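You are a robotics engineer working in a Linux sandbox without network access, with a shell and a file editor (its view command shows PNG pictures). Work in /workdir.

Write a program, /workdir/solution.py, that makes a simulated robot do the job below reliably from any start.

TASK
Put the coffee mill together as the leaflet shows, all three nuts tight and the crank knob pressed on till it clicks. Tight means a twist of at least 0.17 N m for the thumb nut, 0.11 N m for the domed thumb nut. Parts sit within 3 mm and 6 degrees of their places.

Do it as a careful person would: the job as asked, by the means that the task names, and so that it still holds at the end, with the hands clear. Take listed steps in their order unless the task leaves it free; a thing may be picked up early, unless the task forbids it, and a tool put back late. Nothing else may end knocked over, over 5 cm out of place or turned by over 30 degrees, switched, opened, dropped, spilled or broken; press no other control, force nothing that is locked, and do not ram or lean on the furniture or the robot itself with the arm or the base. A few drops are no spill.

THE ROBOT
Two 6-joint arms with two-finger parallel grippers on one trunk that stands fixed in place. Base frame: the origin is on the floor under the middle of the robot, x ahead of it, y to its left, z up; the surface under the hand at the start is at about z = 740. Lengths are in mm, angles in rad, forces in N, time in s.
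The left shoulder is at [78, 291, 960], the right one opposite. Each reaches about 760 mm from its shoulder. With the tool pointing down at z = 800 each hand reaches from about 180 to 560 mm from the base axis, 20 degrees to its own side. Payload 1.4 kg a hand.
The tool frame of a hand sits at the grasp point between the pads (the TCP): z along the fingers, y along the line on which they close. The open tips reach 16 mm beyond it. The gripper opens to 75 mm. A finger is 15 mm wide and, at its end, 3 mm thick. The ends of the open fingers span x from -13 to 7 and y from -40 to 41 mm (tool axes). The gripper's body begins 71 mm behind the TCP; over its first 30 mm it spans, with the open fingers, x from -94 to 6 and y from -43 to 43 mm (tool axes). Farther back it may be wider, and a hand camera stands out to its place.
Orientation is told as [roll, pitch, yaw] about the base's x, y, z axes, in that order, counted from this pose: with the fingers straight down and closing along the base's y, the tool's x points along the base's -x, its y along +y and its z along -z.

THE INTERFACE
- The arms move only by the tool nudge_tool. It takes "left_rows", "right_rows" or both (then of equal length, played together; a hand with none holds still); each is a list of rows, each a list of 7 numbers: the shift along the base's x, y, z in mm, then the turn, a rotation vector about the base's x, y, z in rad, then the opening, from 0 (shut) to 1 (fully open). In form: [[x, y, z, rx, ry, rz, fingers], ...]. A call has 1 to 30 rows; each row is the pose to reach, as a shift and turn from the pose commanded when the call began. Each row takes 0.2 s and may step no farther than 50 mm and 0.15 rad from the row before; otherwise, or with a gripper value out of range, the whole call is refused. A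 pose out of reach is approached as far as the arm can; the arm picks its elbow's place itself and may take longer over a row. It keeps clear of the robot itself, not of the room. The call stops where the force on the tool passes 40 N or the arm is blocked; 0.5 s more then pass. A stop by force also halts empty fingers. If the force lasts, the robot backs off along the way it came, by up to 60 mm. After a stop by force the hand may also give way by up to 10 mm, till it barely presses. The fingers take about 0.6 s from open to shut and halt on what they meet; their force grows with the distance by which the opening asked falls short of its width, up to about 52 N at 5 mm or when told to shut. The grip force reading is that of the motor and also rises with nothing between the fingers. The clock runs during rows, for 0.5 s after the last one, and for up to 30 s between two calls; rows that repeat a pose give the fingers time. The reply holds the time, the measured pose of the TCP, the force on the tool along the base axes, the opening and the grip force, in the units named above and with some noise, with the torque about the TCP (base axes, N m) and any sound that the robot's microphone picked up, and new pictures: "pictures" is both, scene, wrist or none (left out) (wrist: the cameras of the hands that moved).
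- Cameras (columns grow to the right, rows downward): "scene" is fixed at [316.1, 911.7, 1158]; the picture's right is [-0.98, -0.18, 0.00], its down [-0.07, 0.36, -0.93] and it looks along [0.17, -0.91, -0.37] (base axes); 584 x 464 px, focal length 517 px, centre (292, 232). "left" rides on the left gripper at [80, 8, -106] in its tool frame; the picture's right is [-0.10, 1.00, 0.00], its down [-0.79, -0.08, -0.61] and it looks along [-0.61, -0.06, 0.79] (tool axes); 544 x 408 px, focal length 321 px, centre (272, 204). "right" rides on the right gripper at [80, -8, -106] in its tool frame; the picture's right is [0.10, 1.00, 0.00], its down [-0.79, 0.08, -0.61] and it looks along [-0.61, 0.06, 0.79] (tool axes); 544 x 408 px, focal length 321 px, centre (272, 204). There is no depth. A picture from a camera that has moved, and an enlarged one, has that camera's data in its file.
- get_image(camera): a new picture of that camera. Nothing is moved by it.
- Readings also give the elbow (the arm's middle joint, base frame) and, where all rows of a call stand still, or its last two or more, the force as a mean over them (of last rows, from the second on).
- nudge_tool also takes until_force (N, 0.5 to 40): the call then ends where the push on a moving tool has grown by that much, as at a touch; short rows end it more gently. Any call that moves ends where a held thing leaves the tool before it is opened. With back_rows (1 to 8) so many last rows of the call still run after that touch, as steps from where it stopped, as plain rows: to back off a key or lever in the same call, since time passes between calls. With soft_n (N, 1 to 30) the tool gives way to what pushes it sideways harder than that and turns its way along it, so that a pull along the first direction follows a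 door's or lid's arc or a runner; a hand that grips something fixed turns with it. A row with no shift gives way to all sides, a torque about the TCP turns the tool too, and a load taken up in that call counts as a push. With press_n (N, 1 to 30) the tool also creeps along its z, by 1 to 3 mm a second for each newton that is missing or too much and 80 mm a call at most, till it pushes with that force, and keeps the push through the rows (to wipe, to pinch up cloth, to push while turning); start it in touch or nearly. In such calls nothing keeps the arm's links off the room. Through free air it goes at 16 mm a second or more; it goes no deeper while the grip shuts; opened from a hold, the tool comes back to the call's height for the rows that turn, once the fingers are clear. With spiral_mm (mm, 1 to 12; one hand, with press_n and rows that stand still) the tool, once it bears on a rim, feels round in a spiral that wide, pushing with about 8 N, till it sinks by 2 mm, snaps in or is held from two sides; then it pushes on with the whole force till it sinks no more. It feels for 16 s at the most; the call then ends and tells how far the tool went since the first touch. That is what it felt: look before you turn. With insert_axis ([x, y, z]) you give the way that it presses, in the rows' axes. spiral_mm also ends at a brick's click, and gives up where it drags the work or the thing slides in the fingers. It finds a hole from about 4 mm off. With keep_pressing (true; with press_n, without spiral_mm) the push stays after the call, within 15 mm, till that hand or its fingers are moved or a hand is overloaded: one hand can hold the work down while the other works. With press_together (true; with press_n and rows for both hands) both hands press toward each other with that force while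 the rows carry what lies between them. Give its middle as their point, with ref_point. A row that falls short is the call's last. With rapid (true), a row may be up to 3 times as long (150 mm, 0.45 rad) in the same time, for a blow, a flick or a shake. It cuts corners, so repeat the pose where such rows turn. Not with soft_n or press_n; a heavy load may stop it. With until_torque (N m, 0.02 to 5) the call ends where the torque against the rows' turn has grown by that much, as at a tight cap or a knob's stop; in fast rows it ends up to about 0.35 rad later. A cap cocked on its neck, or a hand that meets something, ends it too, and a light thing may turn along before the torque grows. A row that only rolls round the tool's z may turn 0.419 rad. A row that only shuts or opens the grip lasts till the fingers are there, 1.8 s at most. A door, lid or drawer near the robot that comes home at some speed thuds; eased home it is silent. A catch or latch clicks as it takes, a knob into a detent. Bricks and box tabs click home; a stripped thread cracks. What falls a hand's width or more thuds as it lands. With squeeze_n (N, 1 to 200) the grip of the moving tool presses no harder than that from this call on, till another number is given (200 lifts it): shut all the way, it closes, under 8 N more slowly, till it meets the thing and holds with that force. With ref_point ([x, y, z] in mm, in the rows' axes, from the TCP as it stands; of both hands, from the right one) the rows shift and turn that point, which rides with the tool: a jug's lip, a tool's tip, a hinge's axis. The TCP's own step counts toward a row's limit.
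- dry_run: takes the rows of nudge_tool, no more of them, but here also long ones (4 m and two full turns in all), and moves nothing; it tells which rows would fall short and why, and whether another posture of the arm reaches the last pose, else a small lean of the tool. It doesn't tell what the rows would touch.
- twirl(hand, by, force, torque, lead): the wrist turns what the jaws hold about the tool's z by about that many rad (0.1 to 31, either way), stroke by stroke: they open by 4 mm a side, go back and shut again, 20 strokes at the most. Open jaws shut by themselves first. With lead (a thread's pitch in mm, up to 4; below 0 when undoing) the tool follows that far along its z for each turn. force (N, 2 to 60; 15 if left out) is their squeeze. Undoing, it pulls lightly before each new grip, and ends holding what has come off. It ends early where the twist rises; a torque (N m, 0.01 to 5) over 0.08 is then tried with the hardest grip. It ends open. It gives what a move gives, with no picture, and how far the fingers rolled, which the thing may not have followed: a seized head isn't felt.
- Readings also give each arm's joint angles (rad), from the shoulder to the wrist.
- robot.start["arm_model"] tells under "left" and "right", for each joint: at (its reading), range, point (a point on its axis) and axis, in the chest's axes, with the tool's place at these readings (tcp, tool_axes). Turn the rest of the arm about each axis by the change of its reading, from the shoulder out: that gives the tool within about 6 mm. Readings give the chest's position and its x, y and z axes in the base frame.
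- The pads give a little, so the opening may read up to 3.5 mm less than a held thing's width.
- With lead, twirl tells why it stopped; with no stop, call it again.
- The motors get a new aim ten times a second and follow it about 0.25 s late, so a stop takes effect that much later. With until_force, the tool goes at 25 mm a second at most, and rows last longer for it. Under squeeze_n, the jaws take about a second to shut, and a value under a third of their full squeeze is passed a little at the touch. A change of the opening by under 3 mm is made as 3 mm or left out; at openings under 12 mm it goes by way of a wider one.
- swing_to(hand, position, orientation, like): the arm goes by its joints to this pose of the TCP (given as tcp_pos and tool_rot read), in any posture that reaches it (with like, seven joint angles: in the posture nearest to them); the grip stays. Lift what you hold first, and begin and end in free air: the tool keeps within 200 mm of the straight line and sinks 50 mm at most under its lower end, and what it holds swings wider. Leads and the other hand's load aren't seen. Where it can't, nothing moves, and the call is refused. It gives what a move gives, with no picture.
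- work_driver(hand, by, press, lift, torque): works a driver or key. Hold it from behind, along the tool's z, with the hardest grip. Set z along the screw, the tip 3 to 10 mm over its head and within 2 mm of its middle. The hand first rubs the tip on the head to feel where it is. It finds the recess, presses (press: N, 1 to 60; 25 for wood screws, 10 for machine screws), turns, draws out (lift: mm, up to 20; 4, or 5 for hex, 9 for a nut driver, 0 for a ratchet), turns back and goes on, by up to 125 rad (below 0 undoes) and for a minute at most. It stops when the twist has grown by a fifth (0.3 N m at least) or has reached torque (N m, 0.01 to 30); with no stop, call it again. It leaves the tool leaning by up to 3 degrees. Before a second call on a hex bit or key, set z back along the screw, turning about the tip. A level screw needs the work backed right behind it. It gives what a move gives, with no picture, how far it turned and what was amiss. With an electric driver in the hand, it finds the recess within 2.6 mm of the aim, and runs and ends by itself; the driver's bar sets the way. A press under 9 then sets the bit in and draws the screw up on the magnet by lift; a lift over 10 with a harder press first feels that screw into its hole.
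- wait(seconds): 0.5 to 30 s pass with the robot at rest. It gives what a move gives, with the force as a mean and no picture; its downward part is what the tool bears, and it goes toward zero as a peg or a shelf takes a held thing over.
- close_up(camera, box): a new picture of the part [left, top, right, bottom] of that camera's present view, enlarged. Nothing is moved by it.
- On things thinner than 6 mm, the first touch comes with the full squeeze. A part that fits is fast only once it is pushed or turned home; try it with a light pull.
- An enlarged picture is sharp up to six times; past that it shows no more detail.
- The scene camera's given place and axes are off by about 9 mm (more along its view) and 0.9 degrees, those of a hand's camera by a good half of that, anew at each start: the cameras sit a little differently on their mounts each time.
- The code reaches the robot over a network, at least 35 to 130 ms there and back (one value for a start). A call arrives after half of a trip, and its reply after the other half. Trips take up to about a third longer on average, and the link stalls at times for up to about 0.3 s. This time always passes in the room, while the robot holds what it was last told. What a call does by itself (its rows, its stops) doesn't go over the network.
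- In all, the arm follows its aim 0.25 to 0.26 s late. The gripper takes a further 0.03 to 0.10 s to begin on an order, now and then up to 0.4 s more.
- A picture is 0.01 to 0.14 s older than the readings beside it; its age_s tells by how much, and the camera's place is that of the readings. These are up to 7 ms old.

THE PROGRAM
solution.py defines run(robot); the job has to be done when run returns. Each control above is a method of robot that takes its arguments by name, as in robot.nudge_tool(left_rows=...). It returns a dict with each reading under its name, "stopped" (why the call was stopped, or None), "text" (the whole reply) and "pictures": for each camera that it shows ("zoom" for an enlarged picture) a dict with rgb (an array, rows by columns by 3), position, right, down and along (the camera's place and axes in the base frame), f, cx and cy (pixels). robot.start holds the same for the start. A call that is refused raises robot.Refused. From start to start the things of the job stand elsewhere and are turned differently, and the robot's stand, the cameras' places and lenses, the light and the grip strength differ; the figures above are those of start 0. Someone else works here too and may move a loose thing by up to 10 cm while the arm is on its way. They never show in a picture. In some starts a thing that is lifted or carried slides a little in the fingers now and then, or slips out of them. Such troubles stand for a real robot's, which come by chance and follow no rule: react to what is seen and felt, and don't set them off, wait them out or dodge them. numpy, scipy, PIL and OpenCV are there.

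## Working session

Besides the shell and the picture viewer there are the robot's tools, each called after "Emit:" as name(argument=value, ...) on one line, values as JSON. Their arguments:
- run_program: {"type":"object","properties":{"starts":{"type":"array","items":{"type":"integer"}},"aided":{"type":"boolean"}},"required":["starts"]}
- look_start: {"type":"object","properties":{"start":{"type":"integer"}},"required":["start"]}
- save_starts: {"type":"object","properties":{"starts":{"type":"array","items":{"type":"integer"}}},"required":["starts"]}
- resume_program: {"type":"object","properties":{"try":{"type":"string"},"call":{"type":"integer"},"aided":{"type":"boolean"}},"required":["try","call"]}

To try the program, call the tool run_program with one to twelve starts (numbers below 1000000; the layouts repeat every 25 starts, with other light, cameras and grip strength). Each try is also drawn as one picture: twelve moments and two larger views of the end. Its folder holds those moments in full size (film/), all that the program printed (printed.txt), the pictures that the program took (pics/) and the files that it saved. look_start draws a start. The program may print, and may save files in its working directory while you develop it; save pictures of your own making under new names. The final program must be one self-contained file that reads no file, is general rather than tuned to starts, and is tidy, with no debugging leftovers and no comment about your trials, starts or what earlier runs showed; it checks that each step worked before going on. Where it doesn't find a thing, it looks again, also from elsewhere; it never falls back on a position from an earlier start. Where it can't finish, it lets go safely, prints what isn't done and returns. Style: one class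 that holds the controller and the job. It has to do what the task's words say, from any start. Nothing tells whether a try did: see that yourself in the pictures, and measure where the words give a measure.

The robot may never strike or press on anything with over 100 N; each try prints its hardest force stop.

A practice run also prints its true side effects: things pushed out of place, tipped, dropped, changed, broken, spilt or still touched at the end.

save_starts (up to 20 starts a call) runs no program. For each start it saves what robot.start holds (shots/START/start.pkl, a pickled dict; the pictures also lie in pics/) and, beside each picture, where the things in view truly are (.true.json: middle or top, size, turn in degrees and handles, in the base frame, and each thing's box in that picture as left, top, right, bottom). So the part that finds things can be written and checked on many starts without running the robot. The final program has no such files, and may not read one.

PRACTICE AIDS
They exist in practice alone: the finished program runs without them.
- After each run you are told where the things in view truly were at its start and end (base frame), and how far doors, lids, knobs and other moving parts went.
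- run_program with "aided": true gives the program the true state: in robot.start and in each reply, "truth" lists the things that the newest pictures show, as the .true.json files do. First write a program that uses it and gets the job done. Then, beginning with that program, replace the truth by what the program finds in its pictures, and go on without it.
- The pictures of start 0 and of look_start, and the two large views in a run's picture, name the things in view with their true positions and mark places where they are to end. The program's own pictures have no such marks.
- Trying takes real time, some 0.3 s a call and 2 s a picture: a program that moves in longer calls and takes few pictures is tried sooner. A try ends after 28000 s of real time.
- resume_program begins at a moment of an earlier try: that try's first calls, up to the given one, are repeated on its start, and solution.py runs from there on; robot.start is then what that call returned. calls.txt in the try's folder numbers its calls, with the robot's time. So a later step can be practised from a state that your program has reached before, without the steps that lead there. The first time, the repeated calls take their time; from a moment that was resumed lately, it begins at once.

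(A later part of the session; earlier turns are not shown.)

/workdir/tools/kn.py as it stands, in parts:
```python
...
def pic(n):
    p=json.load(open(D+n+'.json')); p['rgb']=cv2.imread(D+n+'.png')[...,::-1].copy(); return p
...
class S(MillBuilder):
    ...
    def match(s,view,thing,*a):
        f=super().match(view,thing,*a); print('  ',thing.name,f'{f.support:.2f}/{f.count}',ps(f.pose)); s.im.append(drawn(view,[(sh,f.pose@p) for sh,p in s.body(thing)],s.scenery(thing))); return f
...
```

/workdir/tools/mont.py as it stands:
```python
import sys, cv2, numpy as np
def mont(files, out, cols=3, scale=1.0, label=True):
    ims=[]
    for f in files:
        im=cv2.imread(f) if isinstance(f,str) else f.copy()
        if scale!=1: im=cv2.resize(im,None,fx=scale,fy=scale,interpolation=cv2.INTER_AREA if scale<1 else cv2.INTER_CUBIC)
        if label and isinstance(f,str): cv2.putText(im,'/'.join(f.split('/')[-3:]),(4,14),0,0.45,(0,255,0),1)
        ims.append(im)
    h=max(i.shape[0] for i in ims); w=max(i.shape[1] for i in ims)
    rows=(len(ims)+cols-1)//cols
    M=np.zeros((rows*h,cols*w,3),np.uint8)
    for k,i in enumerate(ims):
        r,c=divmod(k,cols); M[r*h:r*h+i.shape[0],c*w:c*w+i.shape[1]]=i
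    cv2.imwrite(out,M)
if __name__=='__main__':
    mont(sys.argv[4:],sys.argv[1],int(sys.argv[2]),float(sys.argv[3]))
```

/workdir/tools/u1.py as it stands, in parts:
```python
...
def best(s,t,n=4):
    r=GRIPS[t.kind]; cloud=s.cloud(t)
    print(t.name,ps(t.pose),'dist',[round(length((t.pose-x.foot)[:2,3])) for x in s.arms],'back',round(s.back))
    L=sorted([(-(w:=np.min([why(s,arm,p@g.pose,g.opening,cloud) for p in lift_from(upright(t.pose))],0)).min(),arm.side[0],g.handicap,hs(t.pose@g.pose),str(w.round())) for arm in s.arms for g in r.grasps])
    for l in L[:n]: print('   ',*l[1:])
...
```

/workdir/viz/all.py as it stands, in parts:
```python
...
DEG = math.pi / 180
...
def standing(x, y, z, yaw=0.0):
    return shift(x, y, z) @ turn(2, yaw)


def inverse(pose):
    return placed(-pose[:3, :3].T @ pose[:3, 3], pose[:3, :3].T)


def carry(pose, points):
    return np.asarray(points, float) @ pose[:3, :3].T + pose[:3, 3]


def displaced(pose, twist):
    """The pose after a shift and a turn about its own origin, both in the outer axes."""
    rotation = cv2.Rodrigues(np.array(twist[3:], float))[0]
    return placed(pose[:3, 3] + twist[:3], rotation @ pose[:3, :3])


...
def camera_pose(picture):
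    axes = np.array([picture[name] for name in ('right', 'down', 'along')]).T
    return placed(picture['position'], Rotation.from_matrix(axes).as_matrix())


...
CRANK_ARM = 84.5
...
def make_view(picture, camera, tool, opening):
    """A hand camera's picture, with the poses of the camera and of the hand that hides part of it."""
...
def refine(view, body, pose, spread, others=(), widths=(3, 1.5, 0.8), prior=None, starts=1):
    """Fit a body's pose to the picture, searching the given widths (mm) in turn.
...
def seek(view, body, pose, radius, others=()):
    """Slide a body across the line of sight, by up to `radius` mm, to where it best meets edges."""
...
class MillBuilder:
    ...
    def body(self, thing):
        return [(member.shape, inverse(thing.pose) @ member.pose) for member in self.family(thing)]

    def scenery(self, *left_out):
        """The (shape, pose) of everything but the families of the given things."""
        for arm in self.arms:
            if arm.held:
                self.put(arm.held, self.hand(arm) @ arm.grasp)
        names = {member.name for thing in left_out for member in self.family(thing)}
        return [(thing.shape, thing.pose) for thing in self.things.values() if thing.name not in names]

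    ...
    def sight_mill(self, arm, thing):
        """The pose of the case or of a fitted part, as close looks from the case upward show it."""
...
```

```bash
cd /workdir; cat src/g_carry.py
```

```text
    # ------------------------------------------------------------ choosing grasps and places

    def ease(self, arm, pose, opening, cloud):
        """How well a pose of the hand suits the arm, keeps off the cloud and sees the table; -inf if it will not do."""
        angles, room = self.solve(arm, pose)
        low, spot, eye = pose[2, 3] < 850, np.r_[pose[:2, 3], TABLE + 5], carry(pose, arm.mount[:3, 3])
        blind = low and behind_platform(spot, eye)
        if room < 0.03 + 0.04 * self.caution or blind and self.caution > 0.3:
            return -math.inf
        gap = self.clearance(arm, pose, opening, cloud)
        if gap < 1 + 3 * self.caution:
            return -math.inf
        return min(gap, 12) + 20 * min(room, 0.3) - abs(angles[5]) - 6 * (blind or low and crosses(spot, eye, cloud))

    def judge(self, thing, cloud, grasps=None):
        """A function that rates each arm with each grasp for a list of the thing's poses, on top of earlier ratings."""
        grasps, known = grasps or GRIPS[thing.kind].grasps, {}

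        def worst(arm, grasp, poses):
            least = math.inf
            for pose in poses:
                hand = pose @ grasp.pose
                key = arm.side, (hand.round(2) + 0.0).tobytes()
                if key not in known:
                    known[key] = self.ease(arm, hand, grasp.opening, cloud)
                least = min(least, known[key])
                if least == -math.inf:
                    break
            return least - grasp.handicap / 2

        def rate(poses, earlier=0.0):
            ratings = np.zeros((2, len(grasps))) + earlier
            for side, index in zip(*np.nonzero(ratings > -math.inf)):
                ratings[side, index] += worst(self.arms[side], grasps[index], poses)
            return ratings

        return rate

    def choose(self, scores):
        """The index of the best score, or None; after setbacks, good scores take turns."""
        scores = np.asarray(scores)
        scores = scores + self.dice.normal(size=scores.shape) * (min(self.setbacks, 2) + 5 * (1 - self.caution))
        return np.unravel_index(scores.argmax(), scores.shape) if scores.max() > -math.inf else None

    def foreseen(self, name, site):
        """Points on all that will be about when a part is due, if the case stands at the site by then."""
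        earlier = [self.things[other] for other in list(FITTINGS)[:list(FITTINGS).index(name)]]
        return np.concatenate([self.cloud(self.things[name], *earlier)]
                              + [carry(site @ FITTINGS[other.name].seat, other.shape.skin) for other in earlier])

    def prospects(self, thing, site):
        """The ratings for taking a part when it is due, and those for then fitting it in each of its turns."""
        judge = self.judge(thing, self.foreseen(thing.name, site))
        taking = judge(lift_from(upright(thing.pose)))
        return taking, np.array([judge(way, taking) for way in ways_in(thing.name, site)])

    def giving(self, thing, site, cloud):
        """The ratings for fitting a part, by one of its good grasps, to a case at the site."""
        judge, good = self.judge(thing, cloud), np.where(GRIPS[thing.kind].good, 0, -math.inf)
        return np.max([judge(way, good) for way in ways_in(thing.name, site)], 0)

    def site_for(self, thing):
        """Where the case will stand when the part is due."""
        return self.sites.get('dock' if thing.name == 'drawer' else 'site', upright(self.things['case'].pose))

    def free_places(self, thing):
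        """For each of the free spots out of the case's way, the handiest first, a thing's poses there."""
        shape, tree = thing.shape, cKDTree(self.cloud(thing)[:, :2])
        turns = np.array([turn(2, yaw) @ shift(*-shape.middle[:2]) for yaw in FITTINGS['case'].turns])
        spots = level_grid(WHOLE_TABLE, TABLE, 12).reshape(-1, 3)
        inner = min((shape.high - shape.low)[:2]) / 2
        spots = spots[(self.on_bench(spots) > 0) & (tree.query(spots[:, :2])[0] > inner + 12)]
        rims = spots[:, None, None] + [carry(pose, shape.outline) for pose in turns]
        gaps = np.where((self.on_bench(rims) > -25) & (rims[..., 0] > 182) & (rims[..., 0] < self.back - 10),
                        tree.query(rims[..., :2])[0], 0)
        for name, zone in (('dock', DOCK_ZONE[:1] if thing.name == 'drawer' else DOCK_ZONE), ('site', SITE_ZONE)):
            if name in self.sites and not (name == 'site' and thing.name == 'drawer'):
                gaps[in_zone(zone, self.sites[name], rims, 4)] = 0
        gaps = gaps.min(2)
        reach = np.linalg.norm((spots - self.arms[0].foot[:3, 3])[:, :2], axis=1)
        costs = (np.maximum(reach - 400, 0) + 0.3 * np.linalg.norm(spots - thing.pose[:3, 3], axis=1)
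                 - 4 * np.minimum(gaps.max(1), 45))
        kept, roomy = [], gaps > 7 + 7 * self.caution
        for index in np.argsort(costs):
            if roomy[index].any() and all(length(spots[index] - spot) > 30 for spot in kept):
                kept.append(spots[index])
                yield shift(*spots[index]) @ turns[roomy[index]]

    def on_bench(self, points):
        """How far inside the stretch of table that the parts were found on the points lie."""
        return -(points[..., :2] @ self.bench[:, :2].T + self.bench[:, 2]).max(-1)

    def easiest(self, arm, ways, opening, cloud):
        """The index of the best of several ways, each a list of hand poses; early ones are preferred."""
        index = self.choose([min(self.ease(arm, pose, opening, cloud) for pose in way) - 0.25 * rank
                             for rank, way in enumerate(ways)])
        return index and index[0]

    # ------------------------------------------------------------ carrying

    def holding(self, arm, pose):
        """The hand's pose that puts the held thing at this one."""
        return pose @ inverse(arm.grasp)

    def aimed(self, arm, pose):
        """The pose at which the held thing must seem to be, to be at this one."""
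        hand = self.holding(arm, pose)
        heading = turn(2, heading_of(hand))[:3, 0]
        pitch = math.asin(hand[:3, 2] @ heading) / DEG
        return shift(*-heading * np.interp(pitch, *SHORTFALL.get(arm.held.kind, ([0], [0])))) @ pose

    def withdraw(self, arm):
        """Leave a tight place by the way that was noted on going in, leaning the hand if its wrist needs that."""
        if arm.retreat is not None:
            retreat, arm.retreat = arm.retreat, None
            across = np.cross((retreat - arm.foot)[:3, 3], (0, 0, 1))
            goals = [displaced(retreat, np.r_[0, 0, 0, lean * across / length(across)])
                     for lean in (0, 0.05, -0.05, 0.1, -0.1, 0.2, 0.3)]
            self.go(arm, next((goal for goal in goals if self.line(arm, self.hand(arm), goal, 8)), retreat), 8)

    def grips(self, arm, width):
        return max(1.5, width - 6) < arm.opening < width + 4

    def vantage(self, arm, thing, hover, opening):
        """The hand's pose over a thing, turned about it as far as is needed for the camera to see it."""
        middle, cloud = standing(*thing.pose[:3, 3]), self.cloud()
        for angle, height in itertools.product((0, 30, -30, 60, -60, 90, -90, 135, -135, 180), (0, 50)):
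            pose = raised(middle @ turn(2, angle * DEG) @ inverse(middle) @ hover, height)
            if ((angle == height == 0 or self.ease(arm, pose, opening, cloud) > -math.inf)
                    and len(self.showing(arm, thing, pose, opening)[1].pixels) > 35):
                return pose
        return hover

    def straddle(self, arm, thing):
        """Bring the open fingers evenly to both sides of a thing that one of them alone would push off its perch."""
        for trial in range(4):
            pose = self.sight(arm, thing, 5)
            aside = 0.0 if pose is None else (inverse(self.hand(arm)) @ pose)[1, 3]
            if abs(aside) < 1.5:
                return
            self.go(arm, self.hand(arm) @ shift(y=aside * (1 + 0.2 * trial)), 2)

    def pick(self, arm, thing, grasp):
        height = max(45, thing.shape.high[2] - GRIPS[thing.kind].tip + 15)
        hover = raised(resting(thing.pose) @ grasp.pose, height)
        vantage = self.vantage(arm, thing, hover, grasp.opening)
        self.park(self.other(arm))
        self.travel(arm, vantage, grasp.opening)
        self.review(arm)
        self.locate(arm, thing)
        if thing.kind in ('hopper', 'crank') and thing.host is None:
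            self.check_turn(arm, thing)
        pose = resting(thing.pose)
        goal = raised(pose @ grasp.pose, 0 if thing.host else max(0.0, 0.5 - GRIPS[thing.kind].tip))
        if height > 45 or not np.allclose(vantage, hover):
            self.travel(arm, raised(goal, height))
        arm.retreat = raised(goal, height)
        self.go(arm, raised(goal, 20), 8)
        self.arrive(arm, goal)
        if thing.kind == 'washer':
            self.straddle(arm, thing)
        thing.handled, arm.retreat = True, raised(goal, 45)
        self.grip(arm, 0, squeeze_n=8)
        self.grip(arm, 0, squeeze_n=200)
        if not self.grips(arm, grasp.width):
            self.grip(arm, grasp.opening)
            raise Setback(f'the fingers missed the {thing.name}')
        arm.held, arm.grip, arm.origin = thing, grasp, (pose, thing.host)
        arm.grasp = inverse(self.hand(arm)) @ pose
        arm.retreat = shift(max(0.0, 180 - carry(pose, thing.shape.outline)[:, 0].min())) @ arm.retreat
        self.bear(arm, sum(WEIGHTS.get(member.kind, 0.1) for member in self.family(thing)))
        self.withdraw(arm)
        self.sight_held(arm)

    def let_go(self, arm, pose, host=None, lift=45):
        """Open the fingers on a thing that now stands at this pose, and lift the hand off it."""
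        self.bear(arm, 0.0)
        thing, arm.held, arm.retreat = arm.held, None, raised(self.hand(arm), lift)
        self.put(thing, pose, host)
        self.grip(arm, arm.grip.opening)
        self.withdraw(arm)

    def touch_down(self, arm, pose, exactly):
        """Lower the held thing till it stands at the pose; tells if it got there."""
        if exactly:
            self.arrive(arm, self.holding(arm, raised(pose, 5)))
        else:
            self.go(arm, self.holding(arm, raised(pose, 8)), 8)
        for depth in (4, 8) if arm.held.kind == 'case' else (2, 6):
            self.go(arm, self.holding(arm, raised(pose, -depth)), 3, touching=True)
            height = (self.hand(arm) @ arm.grasp - pose)[2, 3]
            if height < 4:
                break
        return height < 8 + 2 * self.setbacks

    def set_down(self, arm, pose, host=None):
        thing = arm.held
        self.travel(arm, self.holding(arm, raised(pose, 40)))
        with contextlib.suppress(Setback):
            self.sight_held(arm)
        arm.retreat = self.hand(arm)
        block = self.sight(arm, host) if host and thing.kind == 'washer' else None
        if block is not None:
            pose = self.aimed(arm, standing(*(block @ ON_THE_BLOCK['washer'])[:3, 3], yaw_of(pose)))
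        if not (self.lower(arm, pose, 0.0) if thing.kind == 'spindle' else self.touch_down(arm, pose, bool(host))):
            raise Setback(f'the {thing.name} does not get down to its place')
        self.let_go(arm, pose, host)
        if len(self.showing(arm, thing, self.hand(arm), arm.opening)[1].pixels) > 35:
            self.locate(arm, thing)

    def put_back(self, arm):
        """Set the held thing down where it was taken or, if the hand cannot do that any more, on a free spot."""
        (origin, host), cloud = arm.origin, self.cloud(arm.held)
        spots = () if host or fallen(origin) else itertools.islice(self.free_places(arm.held), 12)
        for poses in itertools.chain([[origin]], spots):
            index = self.easiest(arm, [[self.holding(arm, place) for place in lift_from(pose)] for pose in poses],
                                 arm.grip.opening, cloud)
            if index is not None:
                return self.set_down(arm, poses[index], host)
        self.set_down(arm, origin, host)

    def plan_relay(self, thing):
        """The arm, the grasp and a free spot from which a part can then be fitted with a steep hand; or None."""
        rule, site = GRIPS[thing.kind], self.site_for(thing)
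        cloud = self.foreseen(thing.name, site)
        now, later = self.judge(thing, self.cloud(thing)), self.judge(thing, cloud)
        taking, onward = now(lift_from(upright(thing.pose))), self.giving(thing, site, cloud)
        options = []
        for tried, poses in enumerate(self.free_places(thing)):
            if len(options) == 4 or options and tried > 10:
                break
            if any(scores.max() > -math.inf and length((poses[0] - arm.foot)[:2, 3]) < 620
                   for arm, scores in zip(self.arms, taking)):
                seconds = [later(lift_from(pose), onward).max() for pose in poses]
                scores = np.array([now(lift_from(pose), taking + second) for pose, second in zip(poses, seconds)])
                index = self.choose(scores)
                if index:
                    options.append((scores[index] - 1.5 * len(options), poses[index[0]], *index[1:]))
        if options:
            _, pose, side, grasp = max(options, key=lambda option: option[0])
            return self.arms[side], rule.grasps[grasp], pose

    def relay(self, thing):
        plan = self.plan_relay(thing)
        if plan is None:
            raise DeadEnd(f'neither hand can take the {thing.name} to a free spot')
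        arm, grasp, pose = plan
        self.pick(arm, thing, grasp)
        self.set_down(arm, pose)

    def turn_up(self, thing):
        """Set a fallen part down on a free spot, as near to upright as a hand can turn it in one go."""
        grasps, lean = waist_grasps(thing.kind), lean_of(thing.pose) / DEG
        if lean > 160:
            self.put(thing, tipped(thing.kind, standing(*thing.pose[:3, 3], self.dice.uniform(-0.7, 0.7)), 180))
        judge = self.judge(thing, self.cloud(thing), grasps)
        taking, spots = judge(lift_from(resting(thing.pose))), list(itertools.islice(self.free_places(thing), 6))
        for tilt, places in itertools.product((0, 10, *STANCES[thing.kind][1][1:]), spots):
            goals = [tipped(thing.kind, place, tilt) for place in places]
            index = tilt < lean + 10 and self.choose([judge(lift_from(goal), taking) for goal in goals])
            if index:
                self.pick(self.arms[index[1]], thing, grasps[index[2]])
                return self.set_down(self.arms[index[1]], goals[index[0]])
        raise DeadEnd(f'neither hand can stand the {thing.name} up')

    def stand_up(self, thing):
        for _ in range(4):
            self.turn_up(thing)
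            if not fallen(thing.pose):
                return
        raise Setback(f'the {thing.name} does not stay upright')

    def fetch(self, thing):
        """Pick a part up so that it can be fitted; returns the arm and the part's turn on its seat."""
        rule = GRIPS[thing.kind]
        for relayed in (False, True):
            scores = self.prospects(thing, upright(self.things['case'].pose))[1] - awkwardness(thing.name)
            if relayed or thing.host or self.setbacks % 2 or scores[..., rule.good].max() > -math.inf:
                index = self.choose(scores)
                if index:
                    self.pick(self.arms[index[1]], thing, rule.grasps[index[2]])
                    return self.arms[index[1]], FITTINGS[thing.name].turns[index[0]]
            if relayed or thing.host:
                raise DeadEnd(f'neither hand can take the {thing.name} to its seat')
            self.relay(thing)

    # ------------------------------------------------------------ standing the case where both hands can work

    def in_the_way(self, pose, zone):
        return [thing for thing in self.loose() if thing.name != 'case'
                and in_zone(zone, pose, carry(thing.pose, thing.shape.outline)).any()]

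    def movable(self):
        """The names of the loose parts that a hand can take as things are."""
        return {thing.name for thing in self.loose() if thing.kind in GRIPS
                and self.judge(thing, self.cloud(thing))(lift_from(upright(thing.pose))).max() > -math.inf}

    def rank_places(self, places, zone, movable, cleared=()):
        """Of the (cost, pose) places, those that the case could get, by their cost with the clearing added."""
        ranked = []
        for cost, pose in places:
            if pose is self.things['case'].pose or (self.on_bench(pose[:3, 3]) > 25
                                                    and carry(pose, SHAPES['case'].outline)[:, 0].max() < self.back):
                things = self.in_the_way(pose, zone)
                if zone is DOCK_ZONE:
                    things = [thing for thing in things
                              if thing.name != 'drawer' or thing in self.in_the_way(pose, zone[:1])]
                if all(thing.name in movable for thing in things):
                    cost += sum(0.7 + (thing.shape.reach / 45) ** 2 for thing in things if thing.name not in cleared)
                    ranked.append((cost + 0.3 * self.setbacks * self.dice.random(), pose))
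        return [upright(pose) for _, pose in sorted(ranked, key=lambda place: place[0])]

    def case_move(self, start, goal, zone):
        """The ratings for carrying the case between two poses, once the zone at the goal is cleared."""
        case = self.things['case']
        if self.same_place(start, goal):
            return np.zeros(1)
        judge = self.judge(case, self.cloud(case, *self.in_the_way(goal, zone)))
        return judge([raised(start, 60), raised(start, 5), raised(goal, 60), raised(goal, 5)])

    def same_place(self, a, b):
        return length((a - b)[:2, 3]) < 6 and abs(wrapped(yaw_of(a) - yaw_of(b))) < 3 * DEG

    def site_flaws(self, site, movable, enough):
        """How many steps could not be done with the case at the site; the count stops once it is enough."""
        case, seat = self.things['case'], FITTINGS['drawer'].seat
        cloud = np.r_[self.cloud(*self.parts()), carry(site, case.shape.skin)]
        end = crank_end(site @ FITTINGS['crank'].seat @ turn(1, 6 * DEG))
        flaws = 0
        for poses, opening in ((CRANK_CAGES, 50), (KNOB_PINCHES, 70)):
            ways = [[end @ pose, end @ pose @ shift(z=-50)] for pose in poses]
            flaws += 2 * (self.easiest(self.arms[1], ways, opening, cloud) is None)
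        if self.push_for(site @ seat, np.eye(4), cloud) is None:
            flaws += 0.5 if self.drawer_gap() < DRAWER_SHUT else 9
        flaws += self.giving(self.things['crank'], site, cloud).max() == -math.inf
        if flaws < enough and self.things['drawer'].host:
            flaws += 9 * (self.case_move(upright(case.pose), site, SITE_ZONE).max() == -math.inf)
        for thing in self.parts():
            if flaws < enough and thing.name not in movable | {'case', 'drawer'} and not thing.lost:
                taking, giving = self.prospects(thing, site)
                flaws += (giving if thing.host else taking).max() == -math.inf
        return flaws

    def choose_site(self, movable):
        """A pose for the case at which the left hand reaches the spindle's top and the right hand the crank."""
        case = self.things['case']

        def strain(pose):
            left, right = (length((pose - arm.foot)[:2, 3]) for arm in self.arms)
            return max((left - 335) / 42, (right - 500) / (80 - 20 * self.caution),
                       abs(wrapped(yaw_of(pose) + 110 * DEG)) / 0.55, 0)

        poses = [standing(x, y, TABLE, yaw * DEG) for x in range(320, 441, 12) for y in range(50, 221, 12)
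                 for yaw in range(-134, -85, 8)]
        places = [(strain(pose) ** 2 + (pose is not case.pose), pose) for pose in poses + [case.pose]
                  if strain(pose) < 1]
        tried, best, least = [], None, 9
        for site in self.rank_places(places, SITE_ZONE, movable):
            if least and len(tried) < 25 and all(
                    length(twist_between(site, other) * (1, 1, 1, 0, 0, 120)) > 25 for other in tried):
                tried.append(site)
                flaws = self.site_flaws(site, movable, least)
                if flaws < least:
                    best, least = site, flaws
        if best is None:
            raise DeadEnd('there is no place for the case that both hands reach')
        return best

    def choose_dock(self, site, movable):
        """A pose for the case, on its way to the site, at which the drawer can be put in."""
        case, drawer = self.things['case'], self.things['drawer']
        places = [(0, case.pose), (0.2, site)] + [
            (1.2 + length((x, y)) / 200, standing(*near[:2, 3] + (x, y), TABLE, yaw * DEG))
            for near in (case.pose, site) for x in range(-60, 61, 20) for y in range(-60, 61, 20)
            for yaw in range(0, 360, 15)]
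        cleared = {thing.name for thing in self.in_the_way(site, SITE_ZONE)} - {'drawer'}
        for dock in self.rank_places(places, DOCK_ZONE, movable, cleared):
            cloud = np.r_[self.cloud(case, drawer, *self.in_the_way(dock, DOCK_ZONE)), carry(dock, case.shape.skin)]
            if (self.giving(drawer, dock, cloud).max() > -math.inf
                    and self.push_for(dock @ FITTINGS['drawer'].seat, DRAWER_END, cloud)
                    and self.case_move(upright(case.pose), dock, DOCK_ZONE).max() > -math.inf
                    and self.case_move(dock, site, SITE_ZONE).max() > -math.inf and self.drawer_reaches(dock, site)):
                return dock
        raise DeadEnd('there is no place for the case with room for the drawer')

    def drawer_reaches(self, dock, site):
        """Whether the drawer can be brought to a case at the dock, if need be by way of a free spot."""
        case, drawer = self.things['case'], self.things['drawer']
        self.sites = {'site': site, 'dock': dock}
        if drawer in self.in_the_way(dock, DOCK_ZONE[:1]):
            return self.plan_relay(drawer) is not None
        now, case.pose = case.pose, dock
        reaches = (self.prospects(drawer, dock)[1][..., GRIPS['drawer'].good].max() > -math.inf
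                   or self.plan_relay(drawer) is not None)
        case.pose = now
        return reaches

    def stand_case(self, goal, zone, things):
        """Put the given things out of the way, and the case at the goal."""
        case = self.things['case']
        for thing in things:
            self.relay(thing)
        if not self.same_place(case.pose, goal):
            index = self.choose(self.case_move(upright(case.pose), goal, zone))
            if index is None:
                raise DeadEnd('neither hand can carry the case')
            self.pick(self.arms[index[0]], case, GRIPS['case'].grasps[index[1]])
            self.set_down(self.arms[index[0]], goal)

    def dock_case(self):
        movable = self.movable()
        site = self.choose_site(movable)
        dock = self.choose_dock(site, movable)
        under = self.in_the_way(dock, DOCK_ZONE[:1])
        self.stand_case(dock, DOCK_ZONE, [thing for thing in self.in_the_way(dock, DOCK_ZONE)
                                          if thing.name != 'drawer' or thing in under])

    def settle_case(self):
        """Stand the case at its site, having moved the parts that would be under it or hard to get at."""
        movable = self.movable()
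        site = self.choose_site(movable)
        self.sites = {'site': site}
        near = self.in_the_way(site, SITE_ZONE)
        self.stand_case(site, SITE_ZONE, [
            thing for thing in self.loose() if thing in near or thing.name in movable - {'case'}
            and self.judge(thing, self.foreseen(thing.name, site))(lift_from(upright(thing.pose))).max() == -math.inf])
        self.sites = {}
```

```bash
cd /workdir; ls runs/058_start220/pics | grep png | tail -50 | head -20 | tr '\n' ' '; tail -30 runs/058_start220/calls.txt | cut -c1-150; P=runs/058_start220/pics; python tools/mont.py /tmp/m.png 3 0.8 $P/454_right.png $P/457_left.png $P/458_zoom.png $P/409_zoom.png $P/410_zoom.png $P/413_left.png; sed -n 1,60p src/c_wfind.py; sed -n 85,112p src/a_geom.py; grep -n "def waist_grasps" -A16 src/c_xgrip.py; grep -n "^STANCES" -A6 src/*.py
```

```text
237_zoom.png 239_left.png 240_zoom.png 241_zoom.png 248_zoom.png 252_zoom.png 253_zoom.png 261_zoom.png 262_zoom.png 271_zoom.png 272_zoom.png 281_zoom.png 282_zoom.png 292_zoom.png 293_zoom.png 301_zoom.png 302_zoom.png 315_zoom.png 316_zoom.png 319_right.png 387 835.7 s get_image
388 842.7 s nudge_tool
389 842.8 s get_image
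390 846.0 s nudge_tool
391 846.1 s get_image
392 850.0 s nudge_tool
393 850.1 s get_image
394 856.9 s nudge_tool
395 860.2 s nudge_tool
396 860.3 s get_image
397 866.9 s nudge_tool
398 867.0 s get_image
399 871.6 s nudge_tool
400 871.7 s get_image
401 876.8 s nudge_tool
402 883.3 s nudge_tool
403 883.4 s get_image
404 889.2 s nudge_tool
405 889.3 s get_image
406 893.3 s nudge_tool
407 893.4 s get_image
408 900.0 s nudge_tool
409 900.1 s get_image
410 905.7 s nudge_tool
411 905.8 s get_image
412 911.9 s nudge_tool
413 916.4 s nudge_tool
414 916.5 s get_image
415 917.2 s close_up
416 933.9 s nudge_tool


# ---------------------------------------------------------------- searching the table

CELL = 2.0
WHOLE_TABLE = np.array([(130.0, -420.0), (790.0, 560.0)])
# Colours against the table's, as logarithms of red / green, blue / green and green: mean and spread.
RED = ((1.05, -0.17, -1.5), (0.3, 0.25, 0.8))
BRASS = ((0.25, -1.1, -0.6), (0.17, 0.4, 0.7))
BLUE = ((-0.42, 0.58, -1.2), (0.25, 0.22, 0.7))
BLACK = ((0.0, 0.03, -1.4), (0.07, 0.14, 0.45))
STEEL = ((0.0, 0.0, -0.3), (0.07, 0.14, 0.7))
WOOD = ((0.36, -0.35, -1.2), (0.16, 0.35, 0.7))
DARK_WOOD = ((0.19, -0.08, -1.1), (0.08, 0.16, 0.4))
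# For each kind of thing: its colour, into how many like sectors it divides as seen from above
# (0 if it is round), and the score from which it counts as found.
LOOKS = {'lid': (BRASS, 0, 1.2), 'hopper': (RED, 4, 1.1), 'case': (WOOD, 4, 0.8), 'rack': (WOOD, 2, 0.7),
         'drawer': (WOOD, 1, 1.1), 'block': (WOOD, 1, 0.9), 'ring': (BLACK, 0, 1.2), 'wheel': (BLACK, 0, 1.2),
         'knob': (DARK_WOOD, 0, 1.1), 'nut': (BRASS, 0, 1.0), 'bush': (BLUE, 0, 1.2), 'crank': (STEEL, 1, 1.0),
         'dome': (STEEL, 0, 1.1), 'washer': (BRASS, 0, 1.2)}
# How far a close look may correct a thing's pose, where that differs from the rule: shifts and turns.
DOUBTS = {'case': (6, 6, 3, 0.02, 0.02, 0.03), 'spindle': (4, 4, 2, 0.008, 0.008, 0.05),
          'crank': (4, 4, 2, 0.015, 0.03, 0.08)}
STANDING, LYING = (6, 6, 1.5, 0.01, 0.01, 0.05), (3, 3, 3, 0.12, 0.06, 0.001)
HIDDEN_CASE = 4, 4, 1.5, 0.002, 0.002, 0.0005
ON_THE_BLOCK = {'spindle': shift(z=8), 'washer': shift(0, -52, 33)}
# Places to look from: bearing and distance from the arm's foot, the hand's yaw and pitch, its opening.
VIEWPOINTS = {'left': [(30, 320, -90, 0, 40), (30, 260, -60, 30, 20), (0, 410, -95, 0, 0), (-15, 320, 90, 0, 0),
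                       (-30, 320, -30, 0, 0), (-60, 260, 60, 30, 0)],
              'right': [(0, 320, 60, 15, 40), (30, 320, -90, 0, 20), (60, 320, -60, 30, 0), (45, 320, 80, 0, 0),
                        (25, 410, 70, 10, 0), (10, 320, 30, 20, 0)]}


def uncovered(view, blockers):
    """A mask of the pixels that neither the robot nor the (shape, pose) pairs cover."""
    ground = on_level(view, np.dstack(np.meshgrid(*[np.arange(2, size - 2) for size in view.size])), TABLE)
    mask = np.pad(~behind_platform(ground, view.camera[:3, 3]), 2).astype(np.uint8)
    pieces = [carry(view.tool, hull.corners) for hull in view.hulls[:-1]]
    for piece in pieces + [carry(pose, piece) for shape, pose in blockers for piece in shape.pieces]:
        piece = piece[carry(inverse(view.camera), piece)[:, 2] > 10]
        if len(piece):
            cv2.fillConvexPoly(mask, cv2.convexHull(project(view, piece).astype(np.int32)), 0)
    return cv2.erode(mask, np.ones((5, 5), np.uint8)).astype(np.float32)


def level_grid(area, z, cell):
    return np.dstack(np.broadcast_arrays(*np.meshgrid(*[np.arange(*span, cell) for span in area.T]), z))


def tints(view):
    """The picture's colours against the table's, which is the commonest light grey on its level."""
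    logs = np.log(view.rgb.astype(np.float32) + 4)
    pixels = project(view, level_grid(WHOLE_TABLE, TABLE, 8))
    seen = sample(logs, pixels)[sample(uncovered(view, ()), pixels) > 0.5]
    grey = seen[np.ptp(seen, axis=1) < 0.3]
    if len(grey) > 20:
        logs -= np.median(grey[grey[:, 1] > np.percentile(grey[:, 1], 95) - 0.35], axis=0)
    return np.dstack([logs[..., 0] - logs[..., 1], logs[..., 2] - logs[..., 1], logs[..., 1]])




def upright(pose):
    return standing(*pose[:3, 3], yaw_of(pose))


def fallen(pose):
    return lean_of(pose) > 0.6


def heading_of(pose):
    """The yaw of a thing that may be tipped about its y."""
    return math.atan2(-pose[0, 1], pose[1, 1])


def resting(pose):
    """The pose of a thing on the table, rid of what a fit leaves of a tilt: it stands, or lies with its y level."""
    return standing(*pose[:3, 3], heading_of(pose)) @ turn(1, lean_of(pose) * fallen(pose))


def wrapped(angle, period=2 * math.pi):
    return (angle + period / 2) % period - period / 2


def length(vector):
    return float(np.linalg.norm(vector))


48:def waist_grasps(kind):
49-    """Grasps across a round part's waist, from all round."""
50-    width = GRIPS[kind].width
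51-    return [Record(pose=shift(z=STANCES[kind][0]) @ turn(1, angle * DEG) @ pointing(flip) @ shift(-2, 0, -10),
52-                   width=width, opening=width + 16, handicap=0) for angle in range(0, 360, 5) for flip in (0, math.pi)]
53-
54-
55-def fitting(host, seat, mouth, turns=24, tilt=0, rest=None, over=None, torque=None):
56-    """Where a part belongs on the case, and the heights at which it meets its host, is let go and is carried in.
57-
58-    It fits in so many turns about its axis; one with little play is set on at a tilt (degrees),
59-    with the leading edge up if it goes over a peg, and down if it goes into a hole.
60-    """
61-    return Record(host=host, seat=shift(*seat), mouth=mouth - seat[2], rest=(rest or seat[2]) - seat[2],
62-                  over=(over or mouth) - seat[2], turns=np.linspace(0, 2 * math.pi, turns, endpoint=False),
63-                  tilt=tilt * DEG, torque=torque)
64-
src/c_xgrip.py:38:STANCES = {'knob': (20, (0, 75, 95, 126, 180)), 'nut': (18, (0, 90, 180)), 'dome': (7, (0, 90, 132)),
src/c_xgrip.py-39-           'bush': (5, (0, 90)), 'ring': (12, (0, 90))}
src/c_xgrip.py-40-
src/c_xgrip.py-41-
src/c_xgrip.py-42-def tipped(kind, place, tilt):
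src/c_xgrip.py-43-    """A round part's pose at a tilt (degrees), with its waist over the place and its lowest point on the table."""
src/c_xgrip.py-44-    pose = turn(1, tilt * DEG) @ shift(z=-STANCES[kind][0])
```

View /tmp/m.png

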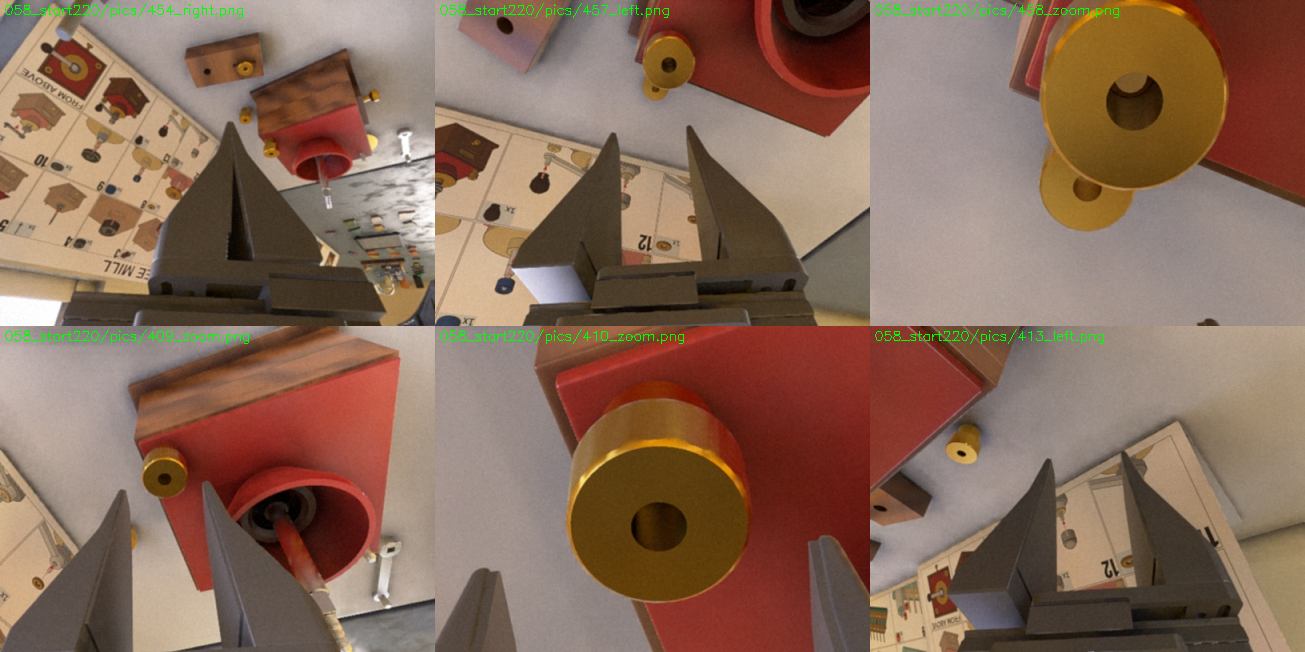

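```bash
cd /workdir; cat tools/droop.py; for d in runs/058_start219 runs/058_start213; do echo $d; ls $d/pics | grep png | tail -62 | tr '\n' ' '; echo; done; ls runs/058_start216; grep -n "^FITTINGS" -A18 src/c_xgrip.py; grep -n "^CRANK_ARM\|'crank':\|'knob':" -A2 src/a_geom.py
```

```text
import re,glob
for f in sorted(glob.glob('/workdir/runs/05[12]_*/log.txt')):
    o=[];on=False
    for l in open(f):
        if '===== dome' in l: on=True
        if not on: continue
        for k,t in (('tighten','|T'),('===== knob','|K'),('press_knob','|P'),('heard: snap','snap'),('take_crank','tc')):
            if k in l: o.append(t)
        m=re.search(r"(scan|see) \w crank .*T@0\([-\d]+,[-\d]+,([-\d]+) y[-\d]+ t(\d+)",l)
        if m: o.append(m.group(2)[1:]+'/'+m.group(3))
        m=re.search(r"crankT@\d+\([-\d]+,[-\d]+,([-\d]+) y[-\d]+ t(\d+)",l)
        if m: o.append('END'+m.group(1)[1:]+'/'+m.group(2))
    print(f[14:26],' '.join(o)[:170])
runs/058_start219
705_zoom.png 706_zoom.png 707_zoom.png 717_zoom.png 721_zoom.png 722_zoom.png 723_zoom.png 725_right.png 726_zoom.png 733_zoom.png 735_zoom.png 736_zoom.png 737_zoom.png 751_zoom.png 753_zoom.png 754_zoom.png 758_zoom.png 759_zoom.png 760_zoom.png 764_zoom.png 765_zoom.png 770_zoom.png 771_zoom.png 854_zoom.png 855_zoom.png 856_zoom.png 861_left.png 862_zoom.png 869_zoom.png 871_zoom.png 872_zoom.png 873_zoom.png 874_zoom.png 883_zoom.png 884_zoom.png 888_zoom.png 894_zoom.png 897_left.png 899_left.png 901_left.png 903_left.png 906_left.png 909_right.png 910_zoom.png 917_zoom.png 919_zoom.png 920_zoom.png 921_zoom.png 922_zoom.png 932_zoom.png 936_zoom.png 937_zoom.png 938_zoom.png 939_zoom.png 942_zoom.png 943_zoom.png 944_zoom.png 948_zoom.png 949_zoom.png 966_zoom.png 967_zoom.png 968_zoom.png 
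runs/058_start213
743_zoom.png 747_left.png 748_zoom.png 756_zoom.png 758_zoom.png 759_zoom.png 760_zoom.png 771_zoom.png 772_zoom.png 773_zoom.png 775_zoom.png 776_zoom.png 777_zoom.png 783_zoom.png 784_zoom.png 789_zoom.png 790_zoom.png 852_zoom.png 853_zoom.png 854_zoom.png 857_right.png 858_zoom.png 865_zoom.png 867_zoom.png 874_zoom.png 878_left.png 879_zoom.png 886_zoom.png 888_zoom.png 894_zoom.png 896_left.png 897_zoom.png 899_left.png 900_zoom.png 907_zoom.png 909_zoom.png 916_zoom.png 918_left.png 919_zoom.png 926_zoom.png 929_zoom.png 930_zoom.png 931_zoom.png 932_zoom.png 942_zoom.png 946_zoom.png 947_zoom.png 948_zoom.png 949_zoom.png 951_zoom.png 952_zoom.png 953_zoom.png 957_zoom.png 958_zoom.png 976_zoom.png 977_zoom.png 978_zoom.png 981_zoom.png 982_zoom.png 997_zoom.png 998_zoom.png 999_zoom.png 
calls.txt
film
film.png
pics
printed.txt
solution.py
67:FITTINGS = {
68-    'case': fitting(None, (0, 0, 0), 0),
69-    'drawer': fitting('case', (0, -32, 9), 9, turns=1),
70-    'ring': fitting('case', (0, 0, 78), 90, tilt=-7),
71-    'spindle': fitting('case', (0, 0, 60), 102, turns=4, over=112),
72-    'hopper': fitting('case', (0, 0, 90), 108, turns=2, tilt=8, over=185),
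73-    'first nut': fitting('case', (*STUDS[0], 94), 108, tilt=10, rest=100, torque=0.32),
74-    'second nut': fitting('case', (*STUDS[1], 94), 108, tilt=10, rest=100, torque=0.32),
75-    'lid': fitting('spindle', (0, 0, 124), 190),
76-    'bush': fitting('spindle', (0, 0, 146), 190),
77-    'wheel': fitting('spindle', (0, 0, 156), 190),
78-    'crank': fitting('spindle', (0, 0, 164), 190, turns=1, tilt=10),
79-    'washer': fitting('spindle', (0, 0, 174), 190, tilt=10, rest=178.5),
80-    'dome': fitting('spindle', (0, 0, 177.5), 190, tilt=10, rest=184, torque=0.28),
81-    'knob': fitting('crank', (CRANK_ARM, 0, 170), 185, tilt=10, rest=171),
82-}
83-WEIGHTS = {'case': 7.0, 'drawer': 0.9, 'ring': 1.4, 'spindle': 1.1, 'hopper': 2.6, 'nut': 0.5, 'lid': 2.0,
84-           'crank': 0.8, 'dome': 0.6}
85-# The flatter the camera's view of a small held part, the nearer it seems: the hand's pitch (degrees) and the error.
240:CRANK_ARM = 84.5
241-SHAPES = {
242-    'case': make_shape(
--
262:    'crank': make_shape(
263-        [disc(10.8, 0.3, 10), box(8, 79, -5.5, 5.5, 0.3, 6), disc(8.9, 0.3, 6.3, CRANK_ARM),
264-         disc(3.9, 6.3, 20.8, CRANK_ARM)], [box(-3.8, 3.8, -3.8, 3.8, 0.3, 10)], step=3),
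--
268:    'knob': make_shape(
269-        [lathe([(8.7, 0.3), (9.9, 7), (13.5, 14), (14.9, 20), (14.6, 26), (10.3, 31), (8.2, 33)], rims=[0, 6])],
270-        step=3),
```

```bash
cd /workdir; P=runs/058_start219/pics; Q=runs/058_start213/pics; python tools/mont.py /tmp/m.png 4 0.62 $P/883_zoom.png $P/884_zoom.png $P/888_zoom.png $P/894_zoom.png $Q/858_zoom.png $Q/865_zoom.png $Q/867_zoom.png $Q/874_zoom.png $Q/879_zoom.png $Q/886_zoom.png $Q/888_zoom.png $Q/894_zoom.png; for s in 212 213 214 215 216 217 218 219 221 222 223; do echo -n "$s: "; ls runs/058_start$s/pics | grep png | tail -12 | sed 's/_zoom.png//' | tr '\n' ' '; echo; done
```

```text
212: 853 854 855 856 858 859 860 864 865 884 885 886 
213: 952 953 957 958 976 977 978 981 982 997 998 999 
214: 834 835 836 837 839 840 841 846 847 864 865 866 
215: 822 823 824 825 829 830 831 835 836 854 855 856 
216: 966_right.png 967 974 976 977 978 979 988 993 994 995 996 
217: 869 870 871 872 874 875 876 880 881 899 900 901 
218: 797 798 801 802 819 820 821 825 826 842 843 844 
219: 936 937 938 939 942 943 944 948 949 966 967 968 
221: 833 834 835 836 838 839 840 844 845 863 864 865 
222: 890 891 905 906 907 909 910 911 915 916 921 922 
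223: 812 813 814 815 817 818 819 824 825 843 844 845 
```

View /tmp/m.png

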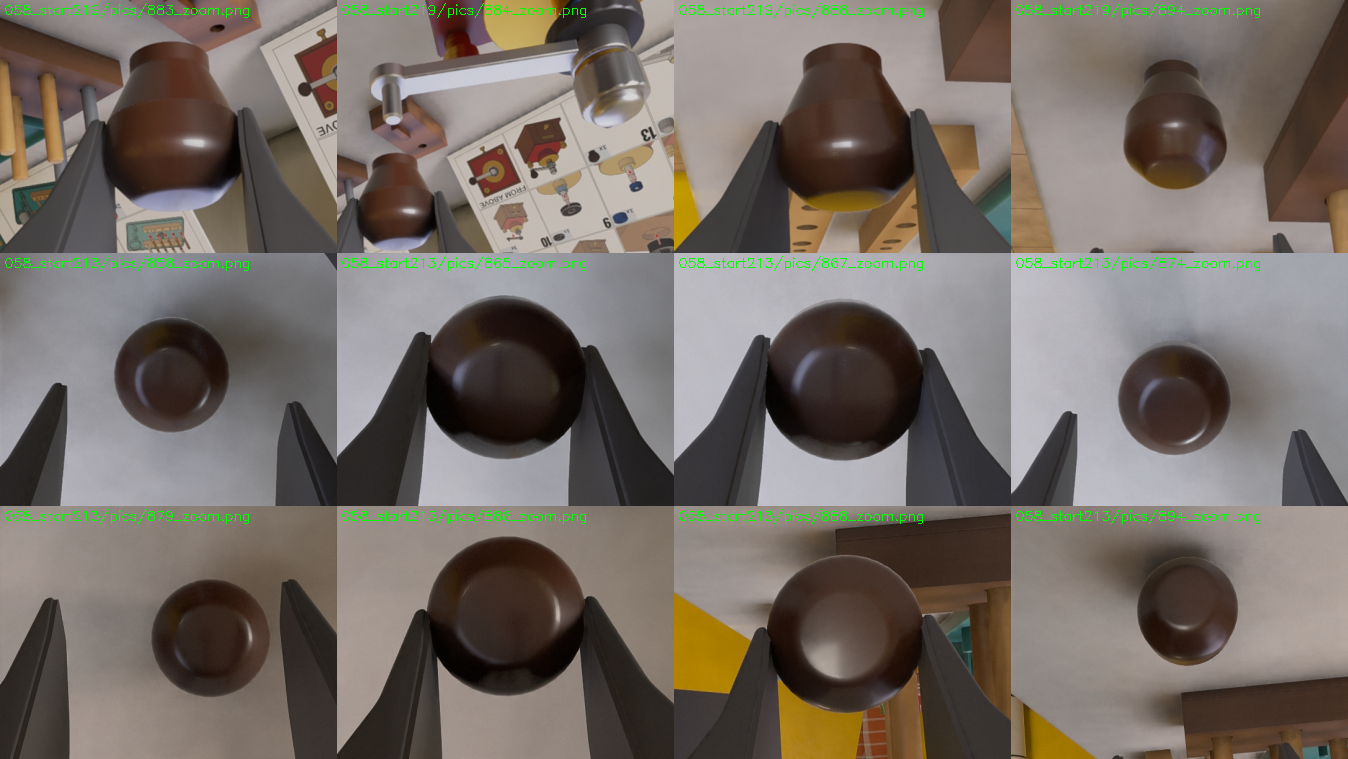

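```bash
cd /workdir/tools; cat > dr2.py <<'E'
import kn,glob,os,sys
from kn import *
T={212:(355,145,-125,921),213:(398,145,-109,921),214:(336,33,-126,920),215:(368,113,-105,920),216:(384,117,-87,918),217:(368,120,-118,920),218:(351,95,-126,922),219:(337,98,-117,920),221:(374,157,-117,921),222:(358,141,-93,919),223:(345,151,-118,921)}
ML=np.eye(4); ML[:3,:3]=np.array([[-0.1,1,0],[-.79,-.08,-.61],[-.61,-.06,.79]]).T; ML[:3,3]=80,8,-106
rng=np.random.default_rng(0)
for st in map(int,sys.argv[1:]):
    x,y,yaw,kz=T[st]
    kn.D=f'/workdir/runs/058_start{st}/pics/'
    ns=sorted(int(os.path.basename(f).split('_')[0]) for f in glob.glob(kn.D+'*_zoom.png'))[-3:]
    def view(n):
        p=pic(f'{n}_zoom'); c=camera_pose(p); return make_view(p,c,c@inverse(ML),70)
    V=[view(n) for n in ns]
    kn.view=lambda n:V[0]
    s=S(standing(x,y,740,yaw*DEG),0); c=s.things['case']; b=s.body(c); best=None; v=V[0]
    for k in range(10):
        p=displaced(c.pose,np.r_[rng.normal(size=3)*(8,8,6),rng.normal(size=3)*.02])
        f=refine(v,b,seek(v,b,p,25),(15,15,15,.05,.05,.05),(),(6,4,3,2,.8),starts=24)
        if best is None or f.support>best.support: best=f
    s=S(best.pose,0); s.views=list(V); s.match=lambda *a,**k:MillBuilder.match(s,*a,**k)
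    p=s.sight_mill(s.arms[0],s.things['crank']); c=s.things['case']; cr=s.things['crank']
    q=inverse(c.pose)@p
    f=refine(V[2],s.body(cr),p,(1.5,1.5,1.5,.03,.1,.04),s.scenery(cr),(2,.8,.8),starts=24); q2=inverse(c.pose)@f.pose
    print(st,kz,f'case {best.support:.2f} droop {-q[2,0]/DEG:.1f} endz {carry(q,(CRANK_ARM,0,0))[2]:.1f} | free {f.support:.2f} {-q2[2,0]/DEG:.1f} endz {carry(q2,(CRANK_ARM,0,0))[2]:.1f} hub',q2[:3,3],flush=True)
E
(python dr2.py 216 218 212 214 215 > /tmp/a.txt 2>&1 &) ; python dr2.py 222 221 213 217 219 223; sleep 2; cat /tmp/a.txt
```

```text
222 919 case 0.67 droop 4.6 endz 158.0 | free 0.79 4.5 endz 157.9 hub [ -0.6   0.9 164.6]
221 921 case 0.74 droop 3.7 endz 156.7 | free 0.85 3.5 endz 156.6 hub [  0.6   0.9 161.7]
213 921 case 0.68 droop 4.2 endz 158.7 | free 0.85 4.3 endz 158.6 hub [ -0.5  -0.1 165. ]
217 920 case 0.70 droop 4.9 endz 156.9 | free 0.94 4.9 endz 156.9 hub [ -0.4   0.2 164.2]
219 920 case 0.62 droop 4.8 endz 156.7 | free 0.87 4.8 endz 156.6 hub [  0.1   0.4 163.7]
223 921 case 0.70 droop 3.4 endz 158.2 | free 0.81 3.4 endz 158.2 hub [ -1.    0.  163.3]
216 918 case 0.70 droop 4.4 endz 156.4 | free 0.92 4.2 endz 156.2 hub [  1.1  -0.5 162.3]
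218 922 case 0.67 droop 3.3 endz 157.5 | free 0.86 3.3 endz 157.6 hub [ -0.4   0.8 162.5]
212 921 case 0.78 droop 4.8 endz 157.5 | free 0.85 4.9 endz 157.6 hub [ -0.7  -0.  164.8]
214 920 case 0.76 droop 5.2 endz 158.1 | free 0.80 5.2 endz 158.1 hub [ -0.8  -1.4 165.8]
215 920 case 0.70 droop 3.8 endz 157.5 | free 0.91 3.1 endz 157.8 hub [ -1.4  -1.2 162.4]
```

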